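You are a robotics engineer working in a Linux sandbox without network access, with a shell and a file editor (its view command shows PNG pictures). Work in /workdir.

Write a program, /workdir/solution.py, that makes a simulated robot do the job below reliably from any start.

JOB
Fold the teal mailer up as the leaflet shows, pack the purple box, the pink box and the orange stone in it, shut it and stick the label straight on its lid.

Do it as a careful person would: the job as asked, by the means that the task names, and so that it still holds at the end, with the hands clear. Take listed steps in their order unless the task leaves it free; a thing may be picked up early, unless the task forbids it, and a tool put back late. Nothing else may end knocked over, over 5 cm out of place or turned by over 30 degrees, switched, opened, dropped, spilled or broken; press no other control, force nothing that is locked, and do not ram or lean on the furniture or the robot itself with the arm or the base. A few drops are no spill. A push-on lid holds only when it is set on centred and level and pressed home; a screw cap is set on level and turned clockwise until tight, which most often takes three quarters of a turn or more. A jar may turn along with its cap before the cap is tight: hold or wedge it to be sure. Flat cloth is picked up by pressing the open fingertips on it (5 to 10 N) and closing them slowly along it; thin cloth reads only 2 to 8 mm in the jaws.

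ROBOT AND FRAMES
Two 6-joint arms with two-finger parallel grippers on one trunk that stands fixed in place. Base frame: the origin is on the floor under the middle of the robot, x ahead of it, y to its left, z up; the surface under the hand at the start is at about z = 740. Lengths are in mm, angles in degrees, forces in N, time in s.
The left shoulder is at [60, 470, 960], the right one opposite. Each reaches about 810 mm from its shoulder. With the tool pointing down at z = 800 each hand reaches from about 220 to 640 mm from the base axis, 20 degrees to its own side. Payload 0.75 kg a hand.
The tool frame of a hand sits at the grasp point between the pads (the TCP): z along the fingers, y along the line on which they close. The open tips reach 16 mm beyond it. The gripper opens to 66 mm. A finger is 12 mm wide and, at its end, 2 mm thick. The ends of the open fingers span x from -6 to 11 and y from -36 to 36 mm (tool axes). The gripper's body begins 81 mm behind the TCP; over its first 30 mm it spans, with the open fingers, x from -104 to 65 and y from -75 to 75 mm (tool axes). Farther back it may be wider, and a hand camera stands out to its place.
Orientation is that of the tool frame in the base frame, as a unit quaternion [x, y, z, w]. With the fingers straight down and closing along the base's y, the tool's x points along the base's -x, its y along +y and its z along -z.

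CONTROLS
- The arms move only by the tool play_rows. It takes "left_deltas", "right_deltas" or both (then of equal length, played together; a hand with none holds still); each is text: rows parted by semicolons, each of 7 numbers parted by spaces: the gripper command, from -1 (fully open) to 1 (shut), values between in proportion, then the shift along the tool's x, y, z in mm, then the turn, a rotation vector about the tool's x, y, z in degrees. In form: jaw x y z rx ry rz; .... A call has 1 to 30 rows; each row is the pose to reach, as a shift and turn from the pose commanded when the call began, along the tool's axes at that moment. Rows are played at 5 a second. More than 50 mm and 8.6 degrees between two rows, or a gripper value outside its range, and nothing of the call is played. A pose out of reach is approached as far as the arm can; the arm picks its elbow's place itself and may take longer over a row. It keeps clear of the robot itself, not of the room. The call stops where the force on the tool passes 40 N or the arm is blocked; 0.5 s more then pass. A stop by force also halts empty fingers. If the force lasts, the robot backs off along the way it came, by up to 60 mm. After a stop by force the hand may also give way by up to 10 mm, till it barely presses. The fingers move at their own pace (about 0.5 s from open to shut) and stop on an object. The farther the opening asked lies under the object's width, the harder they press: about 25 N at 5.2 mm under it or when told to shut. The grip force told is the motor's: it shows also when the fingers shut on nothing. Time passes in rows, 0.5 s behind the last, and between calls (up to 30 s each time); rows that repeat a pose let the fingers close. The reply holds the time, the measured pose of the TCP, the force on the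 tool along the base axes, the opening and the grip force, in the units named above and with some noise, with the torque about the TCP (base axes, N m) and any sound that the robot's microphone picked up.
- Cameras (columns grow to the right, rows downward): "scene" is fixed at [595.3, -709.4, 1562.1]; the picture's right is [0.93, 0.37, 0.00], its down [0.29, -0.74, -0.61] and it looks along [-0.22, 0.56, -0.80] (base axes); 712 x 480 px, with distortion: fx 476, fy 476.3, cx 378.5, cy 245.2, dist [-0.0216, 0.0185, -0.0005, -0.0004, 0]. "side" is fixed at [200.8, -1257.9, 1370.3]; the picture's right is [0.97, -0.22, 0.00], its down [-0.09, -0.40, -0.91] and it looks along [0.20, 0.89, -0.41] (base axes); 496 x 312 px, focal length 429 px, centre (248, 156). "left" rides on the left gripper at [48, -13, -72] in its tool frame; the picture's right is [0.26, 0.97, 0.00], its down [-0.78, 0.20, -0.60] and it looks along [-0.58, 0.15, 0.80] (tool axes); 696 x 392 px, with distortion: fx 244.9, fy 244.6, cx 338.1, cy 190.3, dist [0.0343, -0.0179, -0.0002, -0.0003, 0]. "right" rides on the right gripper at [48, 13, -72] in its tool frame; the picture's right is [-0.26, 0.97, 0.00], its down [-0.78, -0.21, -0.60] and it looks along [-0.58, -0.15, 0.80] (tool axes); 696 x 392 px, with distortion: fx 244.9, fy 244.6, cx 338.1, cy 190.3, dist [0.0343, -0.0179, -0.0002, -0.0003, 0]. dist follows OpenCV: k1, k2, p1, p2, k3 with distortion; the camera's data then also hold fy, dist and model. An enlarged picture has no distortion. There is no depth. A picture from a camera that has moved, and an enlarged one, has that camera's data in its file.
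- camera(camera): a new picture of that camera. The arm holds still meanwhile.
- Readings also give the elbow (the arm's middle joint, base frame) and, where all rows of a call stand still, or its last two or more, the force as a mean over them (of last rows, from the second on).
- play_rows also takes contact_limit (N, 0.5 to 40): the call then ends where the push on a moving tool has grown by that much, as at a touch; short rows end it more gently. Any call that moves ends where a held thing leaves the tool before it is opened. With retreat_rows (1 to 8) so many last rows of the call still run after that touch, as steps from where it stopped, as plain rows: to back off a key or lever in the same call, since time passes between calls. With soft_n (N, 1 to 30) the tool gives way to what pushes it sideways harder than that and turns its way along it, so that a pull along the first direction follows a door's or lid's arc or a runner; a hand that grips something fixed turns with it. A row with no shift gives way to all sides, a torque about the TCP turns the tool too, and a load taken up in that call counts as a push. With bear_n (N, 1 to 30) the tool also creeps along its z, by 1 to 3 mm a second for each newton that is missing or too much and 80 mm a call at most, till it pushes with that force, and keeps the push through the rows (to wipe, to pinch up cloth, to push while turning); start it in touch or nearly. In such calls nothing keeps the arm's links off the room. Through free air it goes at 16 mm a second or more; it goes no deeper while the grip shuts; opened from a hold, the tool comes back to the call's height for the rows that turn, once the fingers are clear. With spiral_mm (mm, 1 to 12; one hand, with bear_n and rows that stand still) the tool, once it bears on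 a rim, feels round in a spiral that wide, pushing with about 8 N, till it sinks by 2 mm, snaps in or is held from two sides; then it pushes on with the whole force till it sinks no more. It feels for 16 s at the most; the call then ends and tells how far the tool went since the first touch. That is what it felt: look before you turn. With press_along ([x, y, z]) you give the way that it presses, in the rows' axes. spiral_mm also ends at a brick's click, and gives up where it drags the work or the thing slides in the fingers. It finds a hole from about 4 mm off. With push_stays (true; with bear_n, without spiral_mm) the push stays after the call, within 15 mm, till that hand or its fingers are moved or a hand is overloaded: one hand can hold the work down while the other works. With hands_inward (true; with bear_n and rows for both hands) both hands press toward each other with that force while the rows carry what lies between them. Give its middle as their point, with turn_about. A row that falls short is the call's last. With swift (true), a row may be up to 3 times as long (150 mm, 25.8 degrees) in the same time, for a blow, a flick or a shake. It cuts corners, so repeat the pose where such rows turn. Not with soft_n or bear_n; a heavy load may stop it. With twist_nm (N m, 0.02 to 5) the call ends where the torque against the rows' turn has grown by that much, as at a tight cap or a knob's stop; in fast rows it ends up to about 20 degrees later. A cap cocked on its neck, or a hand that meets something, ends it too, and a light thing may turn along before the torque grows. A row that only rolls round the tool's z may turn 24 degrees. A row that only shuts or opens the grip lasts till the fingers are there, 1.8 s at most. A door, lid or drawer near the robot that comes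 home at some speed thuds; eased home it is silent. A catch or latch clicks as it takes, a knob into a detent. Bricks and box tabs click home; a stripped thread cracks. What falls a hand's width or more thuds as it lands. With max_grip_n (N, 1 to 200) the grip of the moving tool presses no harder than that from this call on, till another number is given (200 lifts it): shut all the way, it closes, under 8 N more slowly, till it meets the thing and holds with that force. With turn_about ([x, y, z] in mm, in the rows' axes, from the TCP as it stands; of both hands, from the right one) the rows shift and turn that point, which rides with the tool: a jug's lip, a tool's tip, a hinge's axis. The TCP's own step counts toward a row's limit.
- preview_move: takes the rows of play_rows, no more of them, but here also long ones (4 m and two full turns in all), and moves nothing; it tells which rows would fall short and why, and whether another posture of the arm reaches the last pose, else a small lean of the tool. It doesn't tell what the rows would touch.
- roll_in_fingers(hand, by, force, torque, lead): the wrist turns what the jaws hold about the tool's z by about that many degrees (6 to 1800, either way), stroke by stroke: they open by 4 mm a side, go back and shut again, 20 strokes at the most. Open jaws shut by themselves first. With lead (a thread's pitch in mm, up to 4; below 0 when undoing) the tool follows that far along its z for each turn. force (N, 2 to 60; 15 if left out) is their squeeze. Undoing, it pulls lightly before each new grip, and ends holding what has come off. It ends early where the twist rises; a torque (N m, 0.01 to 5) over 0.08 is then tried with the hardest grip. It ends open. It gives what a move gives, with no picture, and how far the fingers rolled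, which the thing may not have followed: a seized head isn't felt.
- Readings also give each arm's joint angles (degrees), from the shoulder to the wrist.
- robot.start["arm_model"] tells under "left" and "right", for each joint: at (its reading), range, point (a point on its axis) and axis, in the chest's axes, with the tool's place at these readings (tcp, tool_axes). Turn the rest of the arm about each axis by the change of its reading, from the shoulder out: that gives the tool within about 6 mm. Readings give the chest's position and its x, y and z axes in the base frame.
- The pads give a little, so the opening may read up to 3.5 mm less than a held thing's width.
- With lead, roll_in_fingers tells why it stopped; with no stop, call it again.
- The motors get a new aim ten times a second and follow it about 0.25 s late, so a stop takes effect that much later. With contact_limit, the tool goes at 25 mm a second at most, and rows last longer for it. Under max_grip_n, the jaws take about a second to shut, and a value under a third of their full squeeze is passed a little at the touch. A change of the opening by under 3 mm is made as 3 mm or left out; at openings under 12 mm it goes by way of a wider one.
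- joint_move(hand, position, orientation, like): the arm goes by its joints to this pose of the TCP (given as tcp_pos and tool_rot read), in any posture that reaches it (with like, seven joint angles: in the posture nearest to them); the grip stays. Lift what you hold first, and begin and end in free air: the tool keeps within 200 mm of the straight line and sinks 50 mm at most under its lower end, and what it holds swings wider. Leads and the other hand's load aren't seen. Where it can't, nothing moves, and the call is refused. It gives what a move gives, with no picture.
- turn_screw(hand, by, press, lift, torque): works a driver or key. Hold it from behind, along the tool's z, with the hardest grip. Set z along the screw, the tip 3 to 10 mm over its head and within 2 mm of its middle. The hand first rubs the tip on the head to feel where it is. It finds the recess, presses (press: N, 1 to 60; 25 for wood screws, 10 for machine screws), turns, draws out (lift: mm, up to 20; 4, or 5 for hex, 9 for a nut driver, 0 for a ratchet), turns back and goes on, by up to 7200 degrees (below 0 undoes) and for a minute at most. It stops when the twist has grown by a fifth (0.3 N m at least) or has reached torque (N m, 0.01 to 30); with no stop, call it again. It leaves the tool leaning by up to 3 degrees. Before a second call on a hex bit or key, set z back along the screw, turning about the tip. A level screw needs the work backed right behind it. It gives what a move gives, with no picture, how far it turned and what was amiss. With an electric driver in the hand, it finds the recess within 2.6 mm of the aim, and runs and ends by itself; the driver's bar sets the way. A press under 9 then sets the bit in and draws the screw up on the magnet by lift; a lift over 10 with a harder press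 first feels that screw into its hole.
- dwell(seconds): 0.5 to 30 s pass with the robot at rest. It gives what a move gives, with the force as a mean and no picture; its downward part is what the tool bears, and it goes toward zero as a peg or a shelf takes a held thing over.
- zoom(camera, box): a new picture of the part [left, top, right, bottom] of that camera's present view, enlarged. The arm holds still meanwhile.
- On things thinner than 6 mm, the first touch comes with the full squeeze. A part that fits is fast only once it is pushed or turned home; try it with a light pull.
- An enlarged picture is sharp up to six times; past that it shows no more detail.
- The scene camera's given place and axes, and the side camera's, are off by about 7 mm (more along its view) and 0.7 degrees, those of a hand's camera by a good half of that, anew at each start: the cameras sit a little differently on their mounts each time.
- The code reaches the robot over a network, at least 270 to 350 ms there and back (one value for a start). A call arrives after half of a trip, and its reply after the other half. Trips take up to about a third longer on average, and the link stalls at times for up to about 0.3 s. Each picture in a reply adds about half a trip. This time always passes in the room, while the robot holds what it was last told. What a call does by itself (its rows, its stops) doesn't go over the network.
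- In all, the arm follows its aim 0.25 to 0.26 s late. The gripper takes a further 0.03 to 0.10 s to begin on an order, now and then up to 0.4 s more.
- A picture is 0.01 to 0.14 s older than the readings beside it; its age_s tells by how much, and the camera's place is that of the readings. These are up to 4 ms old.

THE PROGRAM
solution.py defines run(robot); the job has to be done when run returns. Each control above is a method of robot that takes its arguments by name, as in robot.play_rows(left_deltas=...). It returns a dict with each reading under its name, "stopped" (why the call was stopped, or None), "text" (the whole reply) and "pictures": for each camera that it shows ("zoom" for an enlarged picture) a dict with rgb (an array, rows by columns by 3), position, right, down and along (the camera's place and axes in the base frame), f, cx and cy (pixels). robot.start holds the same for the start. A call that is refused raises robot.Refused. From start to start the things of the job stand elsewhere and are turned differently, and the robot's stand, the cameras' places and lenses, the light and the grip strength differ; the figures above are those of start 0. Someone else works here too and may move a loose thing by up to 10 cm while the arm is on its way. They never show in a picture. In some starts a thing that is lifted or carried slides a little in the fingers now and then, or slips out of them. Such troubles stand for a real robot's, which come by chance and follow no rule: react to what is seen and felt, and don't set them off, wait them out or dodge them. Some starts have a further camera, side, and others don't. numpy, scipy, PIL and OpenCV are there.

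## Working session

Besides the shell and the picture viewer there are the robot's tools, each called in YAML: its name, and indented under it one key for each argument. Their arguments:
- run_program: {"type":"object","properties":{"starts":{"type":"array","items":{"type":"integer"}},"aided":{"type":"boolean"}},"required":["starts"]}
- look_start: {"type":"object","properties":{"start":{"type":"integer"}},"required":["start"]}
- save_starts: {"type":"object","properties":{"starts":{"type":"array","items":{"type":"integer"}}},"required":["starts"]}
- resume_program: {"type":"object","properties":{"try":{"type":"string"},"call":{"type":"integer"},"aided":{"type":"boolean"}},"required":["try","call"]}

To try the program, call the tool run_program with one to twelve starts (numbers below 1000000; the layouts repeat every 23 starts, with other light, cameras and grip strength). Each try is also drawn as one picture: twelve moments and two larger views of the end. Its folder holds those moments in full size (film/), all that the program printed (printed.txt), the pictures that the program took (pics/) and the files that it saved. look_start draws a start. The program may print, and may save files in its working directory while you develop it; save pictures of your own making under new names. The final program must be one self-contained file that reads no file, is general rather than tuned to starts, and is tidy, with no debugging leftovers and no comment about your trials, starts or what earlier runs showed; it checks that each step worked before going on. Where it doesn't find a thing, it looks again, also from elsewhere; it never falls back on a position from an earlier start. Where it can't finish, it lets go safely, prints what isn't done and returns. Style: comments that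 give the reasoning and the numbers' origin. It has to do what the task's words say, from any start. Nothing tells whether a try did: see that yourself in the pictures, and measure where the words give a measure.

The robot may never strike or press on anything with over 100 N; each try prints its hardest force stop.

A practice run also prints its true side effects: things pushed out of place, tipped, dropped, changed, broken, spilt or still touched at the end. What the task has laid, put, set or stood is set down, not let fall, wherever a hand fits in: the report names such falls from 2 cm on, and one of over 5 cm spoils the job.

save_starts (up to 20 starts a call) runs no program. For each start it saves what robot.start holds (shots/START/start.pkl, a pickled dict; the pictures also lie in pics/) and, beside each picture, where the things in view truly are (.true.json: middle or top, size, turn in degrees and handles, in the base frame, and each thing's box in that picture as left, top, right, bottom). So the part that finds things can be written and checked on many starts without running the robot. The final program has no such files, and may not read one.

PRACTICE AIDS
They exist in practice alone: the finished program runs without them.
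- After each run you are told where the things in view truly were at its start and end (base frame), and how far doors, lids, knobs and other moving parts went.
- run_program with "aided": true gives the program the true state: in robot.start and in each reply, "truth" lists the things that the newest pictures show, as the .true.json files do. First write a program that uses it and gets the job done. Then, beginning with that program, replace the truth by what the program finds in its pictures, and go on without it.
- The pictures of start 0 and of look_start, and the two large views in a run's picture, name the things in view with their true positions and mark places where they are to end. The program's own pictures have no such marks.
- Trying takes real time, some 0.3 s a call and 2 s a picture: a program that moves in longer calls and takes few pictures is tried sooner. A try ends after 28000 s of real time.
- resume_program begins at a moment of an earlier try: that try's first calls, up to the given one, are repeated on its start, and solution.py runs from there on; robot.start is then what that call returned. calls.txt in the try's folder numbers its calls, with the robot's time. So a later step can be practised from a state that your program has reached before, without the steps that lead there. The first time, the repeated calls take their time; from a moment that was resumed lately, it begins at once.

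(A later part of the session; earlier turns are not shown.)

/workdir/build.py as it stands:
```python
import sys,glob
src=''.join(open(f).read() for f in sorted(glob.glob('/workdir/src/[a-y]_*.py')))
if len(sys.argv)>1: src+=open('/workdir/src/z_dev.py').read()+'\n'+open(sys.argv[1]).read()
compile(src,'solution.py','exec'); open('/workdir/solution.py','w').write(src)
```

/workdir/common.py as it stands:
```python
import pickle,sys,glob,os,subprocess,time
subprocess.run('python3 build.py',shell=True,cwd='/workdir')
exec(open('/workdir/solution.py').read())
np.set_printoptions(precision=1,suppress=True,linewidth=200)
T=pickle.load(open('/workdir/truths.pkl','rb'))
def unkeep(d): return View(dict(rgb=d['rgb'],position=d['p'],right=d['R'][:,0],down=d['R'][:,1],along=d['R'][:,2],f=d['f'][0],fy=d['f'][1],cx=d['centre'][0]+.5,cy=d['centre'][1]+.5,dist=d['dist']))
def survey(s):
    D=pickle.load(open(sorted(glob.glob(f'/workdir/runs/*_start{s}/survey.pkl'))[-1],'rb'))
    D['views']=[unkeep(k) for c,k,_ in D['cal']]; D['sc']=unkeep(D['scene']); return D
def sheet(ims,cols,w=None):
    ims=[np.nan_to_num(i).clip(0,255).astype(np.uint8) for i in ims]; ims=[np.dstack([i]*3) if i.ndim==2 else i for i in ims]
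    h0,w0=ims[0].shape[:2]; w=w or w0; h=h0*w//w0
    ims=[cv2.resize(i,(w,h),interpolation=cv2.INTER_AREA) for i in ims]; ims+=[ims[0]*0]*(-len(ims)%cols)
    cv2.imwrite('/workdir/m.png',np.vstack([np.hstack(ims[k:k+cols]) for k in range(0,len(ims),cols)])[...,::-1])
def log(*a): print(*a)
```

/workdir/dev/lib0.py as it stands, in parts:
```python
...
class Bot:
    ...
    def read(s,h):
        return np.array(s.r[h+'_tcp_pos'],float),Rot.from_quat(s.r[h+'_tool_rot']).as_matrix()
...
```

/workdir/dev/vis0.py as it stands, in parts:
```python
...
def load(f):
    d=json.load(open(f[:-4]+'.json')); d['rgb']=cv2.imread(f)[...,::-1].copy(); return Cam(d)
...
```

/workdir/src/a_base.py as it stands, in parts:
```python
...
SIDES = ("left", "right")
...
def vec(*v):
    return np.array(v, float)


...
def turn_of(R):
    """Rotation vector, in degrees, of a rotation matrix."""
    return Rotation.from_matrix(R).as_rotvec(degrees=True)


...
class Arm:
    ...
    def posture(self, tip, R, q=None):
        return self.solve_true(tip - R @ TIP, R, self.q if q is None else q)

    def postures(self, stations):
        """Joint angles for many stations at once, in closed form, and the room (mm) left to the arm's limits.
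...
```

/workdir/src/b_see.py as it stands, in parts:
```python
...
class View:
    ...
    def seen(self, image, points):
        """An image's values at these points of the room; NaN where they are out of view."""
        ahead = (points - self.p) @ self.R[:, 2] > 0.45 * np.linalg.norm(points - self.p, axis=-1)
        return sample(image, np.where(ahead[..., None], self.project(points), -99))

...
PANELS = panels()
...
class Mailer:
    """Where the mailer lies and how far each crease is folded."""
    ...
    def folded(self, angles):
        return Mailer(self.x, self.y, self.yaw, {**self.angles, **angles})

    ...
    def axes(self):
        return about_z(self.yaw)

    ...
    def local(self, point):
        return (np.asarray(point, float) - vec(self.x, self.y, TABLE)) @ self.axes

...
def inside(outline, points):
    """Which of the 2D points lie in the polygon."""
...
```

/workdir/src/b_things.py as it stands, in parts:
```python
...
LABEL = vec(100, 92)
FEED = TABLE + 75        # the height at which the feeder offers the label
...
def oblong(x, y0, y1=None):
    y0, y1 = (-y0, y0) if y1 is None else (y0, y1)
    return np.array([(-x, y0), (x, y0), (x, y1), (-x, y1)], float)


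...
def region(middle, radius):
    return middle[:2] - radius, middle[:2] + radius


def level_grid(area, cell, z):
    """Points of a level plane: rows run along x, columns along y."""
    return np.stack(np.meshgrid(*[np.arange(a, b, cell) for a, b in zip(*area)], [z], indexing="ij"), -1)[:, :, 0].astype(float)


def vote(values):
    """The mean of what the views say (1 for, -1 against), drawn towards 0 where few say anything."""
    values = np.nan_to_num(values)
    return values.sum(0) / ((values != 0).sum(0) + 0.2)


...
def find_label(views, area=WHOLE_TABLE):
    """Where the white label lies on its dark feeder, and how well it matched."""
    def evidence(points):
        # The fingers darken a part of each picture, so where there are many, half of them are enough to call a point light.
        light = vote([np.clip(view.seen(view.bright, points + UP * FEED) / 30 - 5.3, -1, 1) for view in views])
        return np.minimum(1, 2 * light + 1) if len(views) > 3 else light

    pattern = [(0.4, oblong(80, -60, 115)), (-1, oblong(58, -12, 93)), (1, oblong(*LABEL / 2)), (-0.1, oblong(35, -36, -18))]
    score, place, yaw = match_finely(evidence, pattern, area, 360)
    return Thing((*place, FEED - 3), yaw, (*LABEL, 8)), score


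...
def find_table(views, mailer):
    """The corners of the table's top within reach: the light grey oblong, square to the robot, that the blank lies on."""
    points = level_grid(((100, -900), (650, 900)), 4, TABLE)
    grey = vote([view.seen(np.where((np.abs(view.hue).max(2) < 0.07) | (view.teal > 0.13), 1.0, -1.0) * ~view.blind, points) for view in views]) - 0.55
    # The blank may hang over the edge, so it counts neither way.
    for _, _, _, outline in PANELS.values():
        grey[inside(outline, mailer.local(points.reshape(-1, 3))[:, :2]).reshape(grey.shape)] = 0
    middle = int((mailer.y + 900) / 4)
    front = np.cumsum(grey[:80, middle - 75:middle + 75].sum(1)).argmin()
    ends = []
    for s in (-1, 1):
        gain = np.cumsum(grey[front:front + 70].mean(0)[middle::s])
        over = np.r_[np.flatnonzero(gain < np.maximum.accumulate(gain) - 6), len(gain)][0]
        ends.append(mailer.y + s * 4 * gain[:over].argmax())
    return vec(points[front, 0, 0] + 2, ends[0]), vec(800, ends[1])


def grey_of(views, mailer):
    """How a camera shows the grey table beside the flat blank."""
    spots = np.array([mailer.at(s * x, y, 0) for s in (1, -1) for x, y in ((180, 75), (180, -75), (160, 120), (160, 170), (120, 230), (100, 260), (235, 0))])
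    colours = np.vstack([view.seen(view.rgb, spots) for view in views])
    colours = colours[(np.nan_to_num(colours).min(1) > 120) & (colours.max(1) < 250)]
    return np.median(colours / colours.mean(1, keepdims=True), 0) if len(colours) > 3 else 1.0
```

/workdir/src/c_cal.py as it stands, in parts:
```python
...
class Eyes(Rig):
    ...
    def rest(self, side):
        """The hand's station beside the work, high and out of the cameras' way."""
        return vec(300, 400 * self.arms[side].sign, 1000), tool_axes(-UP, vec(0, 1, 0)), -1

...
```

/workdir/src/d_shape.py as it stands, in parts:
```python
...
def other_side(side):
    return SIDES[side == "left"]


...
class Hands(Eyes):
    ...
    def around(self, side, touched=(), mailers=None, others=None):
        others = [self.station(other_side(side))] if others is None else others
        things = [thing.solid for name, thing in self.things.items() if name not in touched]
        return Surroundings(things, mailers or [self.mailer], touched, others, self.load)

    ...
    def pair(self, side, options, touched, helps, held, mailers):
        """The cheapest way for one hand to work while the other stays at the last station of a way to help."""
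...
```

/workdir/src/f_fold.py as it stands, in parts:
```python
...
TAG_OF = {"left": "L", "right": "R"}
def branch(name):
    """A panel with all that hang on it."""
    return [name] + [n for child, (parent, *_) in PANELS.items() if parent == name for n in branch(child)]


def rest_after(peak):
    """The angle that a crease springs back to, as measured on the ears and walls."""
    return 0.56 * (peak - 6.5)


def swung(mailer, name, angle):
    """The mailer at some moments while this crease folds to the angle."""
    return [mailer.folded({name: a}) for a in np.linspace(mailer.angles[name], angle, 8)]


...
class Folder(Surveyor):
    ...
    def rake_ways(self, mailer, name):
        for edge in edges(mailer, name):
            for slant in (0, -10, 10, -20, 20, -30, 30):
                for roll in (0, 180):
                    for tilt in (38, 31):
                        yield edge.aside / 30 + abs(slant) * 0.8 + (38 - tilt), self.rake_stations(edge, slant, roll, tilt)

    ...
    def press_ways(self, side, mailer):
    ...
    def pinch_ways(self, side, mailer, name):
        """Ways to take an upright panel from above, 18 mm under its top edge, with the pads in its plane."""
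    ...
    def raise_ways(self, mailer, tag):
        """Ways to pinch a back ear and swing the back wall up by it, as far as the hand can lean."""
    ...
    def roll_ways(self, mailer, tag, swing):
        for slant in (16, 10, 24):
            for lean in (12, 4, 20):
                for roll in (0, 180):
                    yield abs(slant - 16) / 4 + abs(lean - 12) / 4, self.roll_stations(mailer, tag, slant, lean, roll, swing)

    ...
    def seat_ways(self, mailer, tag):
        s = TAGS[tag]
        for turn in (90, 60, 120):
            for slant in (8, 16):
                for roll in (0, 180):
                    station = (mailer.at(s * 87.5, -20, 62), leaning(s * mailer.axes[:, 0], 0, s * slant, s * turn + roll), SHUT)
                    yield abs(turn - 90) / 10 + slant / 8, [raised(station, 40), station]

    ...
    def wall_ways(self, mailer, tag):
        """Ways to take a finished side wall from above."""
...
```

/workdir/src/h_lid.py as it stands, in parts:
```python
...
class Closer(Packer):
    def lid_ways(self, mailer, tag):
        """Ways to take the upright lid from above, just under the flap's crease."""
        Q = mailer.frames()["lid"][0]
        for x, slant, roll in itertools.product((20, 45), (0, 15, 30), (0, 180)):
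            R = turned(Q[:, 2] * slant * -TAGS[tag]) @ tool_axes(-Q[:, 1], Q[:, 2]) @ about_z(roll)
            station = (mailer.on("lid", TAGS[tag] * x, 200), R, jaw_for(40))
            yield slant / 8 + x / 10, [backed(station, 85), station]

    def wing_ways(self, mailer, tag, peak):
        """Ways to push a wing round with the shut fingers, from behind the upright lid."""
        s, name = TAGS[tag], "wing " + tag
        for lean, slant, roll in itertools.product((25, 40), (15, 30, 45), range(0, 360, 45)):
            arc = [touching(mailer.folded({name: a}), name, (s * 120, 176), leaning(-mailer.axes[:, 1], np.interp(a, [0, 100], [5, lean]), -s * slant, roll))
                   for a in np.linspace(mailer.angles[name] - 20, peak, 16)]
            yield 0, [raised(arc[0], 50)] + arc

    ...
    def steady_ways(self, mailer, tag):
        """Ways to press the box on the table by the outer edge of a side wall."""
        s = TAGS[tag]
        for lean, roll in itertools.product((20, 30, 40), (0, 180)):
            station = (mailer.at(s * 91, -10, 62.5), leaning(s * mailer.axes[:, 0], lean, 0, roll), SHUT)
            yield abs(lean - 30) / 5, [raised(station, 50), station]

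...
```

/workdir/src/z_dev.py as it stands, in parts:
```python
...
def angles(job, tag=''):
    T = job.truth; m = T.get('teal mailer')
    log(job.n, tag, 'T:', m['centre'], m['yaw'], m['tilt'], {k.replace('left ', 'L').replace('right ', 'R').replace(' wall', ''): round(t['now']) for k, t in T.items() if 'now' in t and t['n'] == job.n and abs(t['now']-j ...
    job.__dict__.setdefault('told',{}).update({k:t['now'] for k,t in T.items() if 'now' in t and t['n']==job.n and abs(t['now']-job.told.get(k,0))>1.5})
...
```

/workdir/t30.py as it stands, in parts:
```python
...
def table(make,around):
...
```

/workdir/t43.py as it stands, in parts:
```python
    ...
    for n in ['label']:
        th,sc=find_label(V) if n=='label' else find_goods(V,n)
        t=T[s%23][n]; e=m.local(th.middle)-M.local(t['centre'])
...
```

```bash
cd /workdir && python3 - <<'EOF'
s=open('src/b_things.py').read()
s=s.replace("/ 30 - 5.3, -1, 1)","/ 25 - 5.6, -1, 1)").replace("(0.4, oblong(80, -60, 115))","(0.7, oblong(80, -50, 115)), (0, oblong(62, -16, 97))").replace("(1, oblong(*LABEL / 2)), (-0.1","(1, oblong(*LABEL / 2)), (0.3, oblong(42, 38)), (0")
old=s[s.index("    grey = vote([view.seen(np.where((np.abs(view.hue)"):s.index("def grey_of")]
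s=s.replace(old,"""    grey = vote([view.seen(np.where((np.abs(view.hue).max(2) < 0.07) | (view.teal > 0.13), 1.0, -1.0) * ~view.blind, points) for view in views])
    # The blank may hang over the edge, so it does not count. Other things cover only a part of any line across the table.
    for _, _, _, outline in PANELS.values():
        grey[inside(outline, mailer.local(points.reshape(-1, 3))[:, :2]).reshape(grey.shape)] = np.nan
    middle = int((mailer.y + 900) / 4)
    front = np.cumsum(np.nanpercentile(grey[:80, middle - 100:middle + 60], 60, axis=1) - 0.6).argmin()
    lines = np.nanpercentile(grey[front:], 70, axis=0) - 0.8
    right, left = (mailer.y + s * 4 * np.cumsum(lines[middle::s]).argmax() for s in (-1, 1))
    return vec(points[front, 0, 0] + 2, right), vec(800, left)


""")
open('src/b_things.py','w').write(s)
t=open('t43.py').read()
t=t.replace("th,sc=find_label(V) if","th,sc=find_label(V,find_table(V,m)) if")
open('t43.py','w').write(t)
EOF
python3 t43.py | sed -E 's/([0-9]\.[0-9]{2})[0-9]+/\1/g'
```

```text
23 blank 0.31 -11,6 | labe 0.68 3,5,4 (0.43 -112,-86) (0.65 2,-0) | leaf 0.66 [ 744. -321.] -88 e [ -8.1 -10.9] | table [ 278.  -551.2] 44.75 1.7 0.8
24 blank 0.70 9,5 | labe 0.52 -111,97,-97 (0.40 95,-91) (0.40 87,-105) | leaf 0.62 [ 716. -241.] -88 e [1.9 2.1] | table [ 238.  -491.7] 448.25 1.7 0.8
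25 blank 0.29 -9,-14 | labe 0.65 4,-1,1 (0.42 -124,27) (0.44 22,-131) | leaf 0.63 [ 676. -265.] -88 e [ 8.9 12.1] | table [ 190.  -481.7] 458.33 1.7 0.9
26 blank 0.32 -26,0 | labe 0.51 -149,230,158 (0.37 141,-106) (0.41 127,-41) | leaf 0.64 [ 768. -304.] -90 | table [ 282.  -545.5] 402.51 1.7 0.8
27 blank 0.57 -6,12 | labe 0.82 1,0,0 (0.68 -1,1) (0.78 2,-1) | leaf 0.61 [ 596. -381.] -88 e [-5.1  2.1] | table [ 182.  -591.2] 348.76 1.7 0.8
28 blank 0.23 -4,-9 | labe 0.74 -4,1,0 (0.47 -45,138) (0.64 -5,-0) | leaf 0.62 [ 668. -361.] -88 e [1.9 3.1] | table [ 190.  -591.8] 348.23 1.7 0.8
29 blank 0.77 -9,9 | labe 0.64 3,-2,2 (0.45 -103,67) (0.51 16,-108) | leaf 0.62 [ 724. -185.] -88 | table [ 290.  -441.5] 198.45 1.8 1.0
30 blank 0.67 2,-3 | labe 0.59 2,5,5 (0.50 0,-0) (0.51 1,-115) | leaf 0.68 [ 660. -260.] -90 e [7. 1.] | table [ 190.  -491.7] 452.31 2.0 1.0
31 blank 0.52 2,-8 | labe 0.67 3,2,4 (0.58 2,-1) (0.43 50,-121) | leaf 0.66 [ 708. -226.] -86 | table [ 234.  -446.2] 497.80 2.0 1.0
32 blank 0.72 18,4 | labe 0.73 -3,5,1 (0.41 -101,-43) (0.63 -4,7) | leaf 0.58 [ 696. -262.] -86 | table [ 234.  -484.5] 455.54 1.9 1.0
33 blank 0.43 16,15 | labe 0.69 2,3,3 (0.45 115,-19) (0.50 3,1) | leaf 0.64 [ 664. -380.] -90 e [-3. -3.] | table [ 182.  -590.4] 349.60 2.0 1.0
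34 blank 0.54 14,25 | labe 0.60 -5,-5,4 (0.47 18,123) (0.32 -1,128) | leaf 0.63 [ 764. -289.] -88 | table [ 286.  -495.2] 448.79 1.9 1.0
numpy/lib/_nanfunctions_impl.py:1617: RuntimeWarning: All-NaN slice encountered
  return fnb._ureduce(a,
```

```bash
cd /workdir && cat > t44.py <<'EOF'
exec(open('common.py').read())
ims=[]
for s in (24,26,30):
    D=survey(s); m=Mailer(*D['mailer']); V=D['views']
    l=T[s%23]['label']; P=level_grid(region(vec(*l['centre']),130),1,FEED)
    ims+=[V[k].seen(V[k].rgb,P) for k in (11,14,17,18,19)]
    ims.append(127+127*np.minimum(1,1+2*vote([np.clip(v.seen(v.bright,P)/25-5.6,-1,1) for v in V])))
sheet([i[::-1,::-1] for i in ims],6,200)
EOF
python3 t44.py 2>/dev/null
```

```text
(no output)
```

View /workdir/m.png

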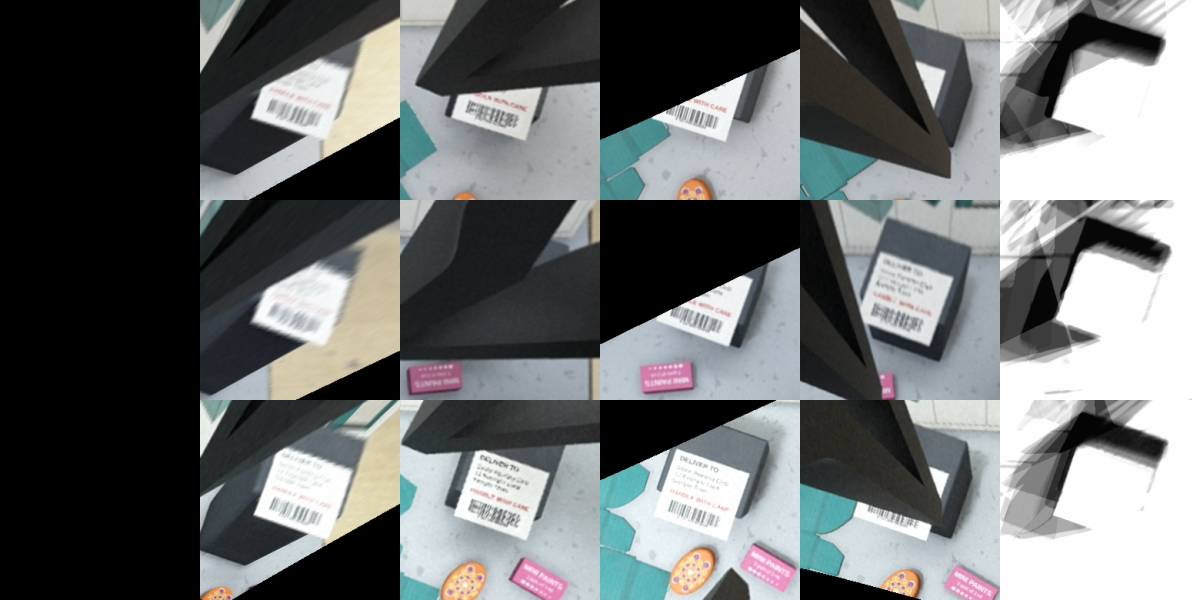

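```bash
cd /workdir && cat >> common.py <<'EOF'
class Still:
    Refused=RuntimeError; start=pickle.load(open('/workdir/shots/22/start.pkl','rb'))
def ideal(cls):
    J=cls(Still()); J.things={}
    for s,a in J.arms.items():
        a.q=a.q_aim=a.posture(*J.rest(s)[:2],a.postures([J.rest(s)])[0][0])[0]
    return J
def steps(J,m):
    """cost of each step of the sequence at this pose"""
    out={}
    def fold(name,peak):
        ways=J.ear_ways if 'front ear' in name else J.sweep_ways; wall=name!='front'; best=np.inf
        for side in SIDES:
            helps=J.pinch_ways(other_side(side),J.mailer,'front') if wall else J.press_ways(other_side(side),J.mailer)
            best=min(best,J.pair(side,ways(J.mailer,name,peak),branch(name),list(helps),('front',)*wall,swung(J.mailer,name,peak))[0])
        out[name]=best; J.mailer=J.mailer.folded({name:rest_after(peak)})
    J.mailer=m
    out['rake']=min(J.best(s,J.rake_ways(m,'front'),J.around(s,others=[]))[0] for s in SIDES)
    J.mailer=m.folded({'front':15}); fold('front',142)
    for n,p in (('front ear L',160),('front ear R',160),('back ear L',164),('back ear R',164),('outer L',82),('outer R',82)): fold(n,p)
    flat=J.mailer; res={}
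    for first in SIDES:
        J.mailer=flat; side=first; total=0
        for k in range(4):
            c,st=J.best(side,J.raise_ways(J.mailer,TAG_OF[side]),J.around(side,branch('back'),others=[]))
            total+=c
            if st is None: break
            J.mailer=J.mailer.folded({'back':J.mailer.angles['back']+turn_of(st[-1][1]@st[1][1].T)@m.axes[:,0]})
            if J.mailer.angles['back']>86: break
            side=other_side(side)
        else: total=np.inf
        res[first]=total,k
    out['raiseL'],out['raiseR']=res['left'][0],res['right'][0]
    J.mailer=flat.folded({'back':89})
    for side,tag in (('left','L'),('right','R')):
        touched=branch('outer '+tag)+['front ear '+tag,'back ear '+tag,'front']
        for sw in (60,0): out[f'roll{tag}{sw}']=J.best(side,J.roll_ways(J.mailer,tag,sw),J.around(side,touched,others=[]))[0]
    J.mailer=J.mailer.folded({'front':88,**{f'{n} {t}':90 for t in 'LR' for n in ('front ear','back ear','outer','top','inner')}})
    for side,tag in (('left','L'),('right','R')):
        touched=branch('outer '+tag)+['front ear '+tag,'back ear '+tag]
        out['seat'+tag]=J.best(side,J.seat_ways(J.mailer,tag),J.around(side,touched,others=[]))[0]+J.best(side,J.wall_ways(J.mailer,tag),J.around(side,touched,others=[]))[0]
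    for side,tag in (('right','R'),('left','L')):
        n='wing '+tag
        out[n]=J.pair(side,J.wing_ways(J.mailer,tag,172),[n],list(J.lid_ways(J.mailer,TAG_OF[other_side(side)])),['lid','flap'],swung(J.mailer,n,172))[0]
        J.mailer=J.mailer.folded({n:92})
    for ways,n in ((J.flap_ways,'flap'),(J.shut_ways,'shut')):
        best=np.inf
        for side in SIDES:
            tag=TAG_OF[other_side(side)]; wall=[f"{name} {tag}" for name in ("outer","top","inner","front ear","back ear","wing")]
            best=min(best,J.pair(side,ways(J.mailer,TAG_OF[side]),branch('lid'),list(J.steady_ways(J.mailer,tag)),wall,[J.mailer])[0])
        out[n]=best; J.mailer=J.mailer.folded({'flap':52})
    return out
def row(out): return ' '.join(f"{'--' if np.isinf(v) else int(v):>4}" for v in out.values())
EOF
cat > t45.py <<'EOF'
import os; os.environ['OMP_NUM_THREADS']=os.environ['OPENBLAS_NUM_THREADS']='1'
exec(open('common.py').read())
from multiprocessing import Pool
J=ideal(Labeller)
def f(p):
    t=time.time(); o=steps(J,Mailer(*p)); return p,o,time.time()-t
P=[(x,y,-90) for x in (330,360,390,420) for y in (0,50,100,150)]+[(370,y,yaw) for yaw in (-120,-105,-75,-60) for y in (0,50,100,150)]
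with Pool(2) as pool:
    for k,(p,o,t) in enumerate(pool.imap(f,P)):
        if k==0: print(' '*17,' '.join(f"{n.replace('front ','f').replace('back ','b').replace('ear ','e').replace('outer ','out').replace('roll','r').replace('raise','up').replace('wing ','w')[:4]:>4}" for n in o))
        print(f"{str(p):17}",row(o),f'{t:.0f}s')
EOF
python3 t45.py
```

```text
                  rake fron  feL  feR  beL  beR outL outR  upL  upR rL60  rL0 rR60  rR0 seat seat   wR   wL flap shut
(330, 0, -90)       --   --   --   --   14   14   14   14   27   27   46   24   47   24   17   17   35   28   13   32 7s
(330, 50, -90)      --   --   --   --   14   14   15   14   24   38   47   24   39   22   17   17   35   28   13   27 7s
(330, 100, -90)     --   --   --   --   14   15   15   15   51   65   57   26   38   22   17   17   34   28   13   29 7s
(330, 150, -90)     --   --   --   --   21   21   21   15  132   --   --   41   39   32   17   20   34   39   13   38 6s
(360, 0, -90)        7   52   35   35    0    0    0    0   18   18    3    5    3    5    5    5   35   28   13   32 10s
(360, 50, -90)       6   52   35   35    0    0    0    0   16   35    3    6    3    5    5    5   35   28   13   28 9s
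(360, 100, -90)      6   54   17   47    1    3    1    0   43   89    3   11    3    3    5    5   34   29   13   30 9s
(360, 150, -90)      6   62    8   --    2   17    2    0  137   --    5   23   20   19    6   12   34   60   13   39 6s
(390, 0, -90)        3   28   35   35    0    0    0    0   27   22    2    5    2    5    5    5   35   28   17   32 14s
(390, 50, -90)       2   29   28   35    0    0    0    0   31   66    3    6    1    5    5    5   35   28   13   31 14s
(390, 100, -90)      2   34   11   53    1    7    1    0   68   --    3   11    1    3    6    5   34   33   13   32 11s
(390, 150, -90)      2   38    8   --    4   --    4    1   --   --    4   16   22   --    6   36   35   --   13   42 8s
(420, 0, -90)       10   20   26   35    0    0    0    0   92   92    2    5    2    5    6    6   35   28   29   32 15s
(420, 50, -90)       3   19   16   34    0    6    0    0   60  126    3    6    1    4    6    5   34   29   13   31 14s
(420, 100, -90)      2   26    8   --    1   15    1    0  128   --    3   11    2    4    6    5   34   59   13   33 11s
(420, 150, -90)      2   35    8   --    4   --    4    1   --   --    4   12   --   --    6   --   59   --   15   44 9s
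(370, 0, -120)       7   16   53   47    7    4    0    4   91   35   11   --   49   10    7   17   49   23   12   27 12s
(370, 50, -120)      2   13   52   47    3    4    3    4   76   35   30   --   49   10    7   16   26   21   14   27 8s
(370, 100, -120)     2   17   52   64    7    4    7    6   56   --   --   --   54   16    9   18   25   22   15   28 7s
(370, 150, -120)     2   20   57   --   43    4   43    7   --   --   --   --   --   --   47   --   28   23   16   40 6s
(370, 0, -105)       5   23   72   43    0    1    0    1   40   20    2    6    8   10    6    5   35   27   12   31 12s
(370, 50, -105)      2   28   40   47    0    1    0    3   24   15    2   12    8    9    6    5   30   24   14   27 11s
(370, 100, -105)     2   28   30   57    2    1    3    4   36   46    6   --    8    9    6    5   27   24   14   28 8s
(370, 150, -105)     2   30   30   --    7   10    7    4   --   --   21   --   --   --    6   55   28   28   34   35 6s
(370, 0, -75)        5   23    8   72    1    0    1    0   20   40    8   10    2    6    5    6   28   27   12   31 12s
(370, 50, -75)       9   23    8   --    0    6    1    0   41   97    8   10    2    6    5    6   34   30   12   31 14s
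(370, 100, -75)      1   24    8   --    0   14    1    0  103   --   10   10    2    4    5    6   36   --   13   31 11s
(370, 150, -75)      2   27    8   --    2   --    2    1   --   --   11   12    4   12    5   12   40   --   13   31 8s
(370, 0, -60)        7   13    8   53    4    7    4    0   35   91   49   10   11   --   17    7   24   48   12   27 11s
(370, 50, -60)       7   13    8   53    4   14    4    0   63   --   49   10    4   --   17    7   51   --   12   31 11s
(370, 100, -60)      1   16    8   82    4   59    4    3  136   --   49   10    2   10   17    7   --   --   12   31 11s
(370, 150, -60)      1   17    8   --    4   --    4    6   --   --   51   10    4   13   17   20   --   --   36   53 8s
```

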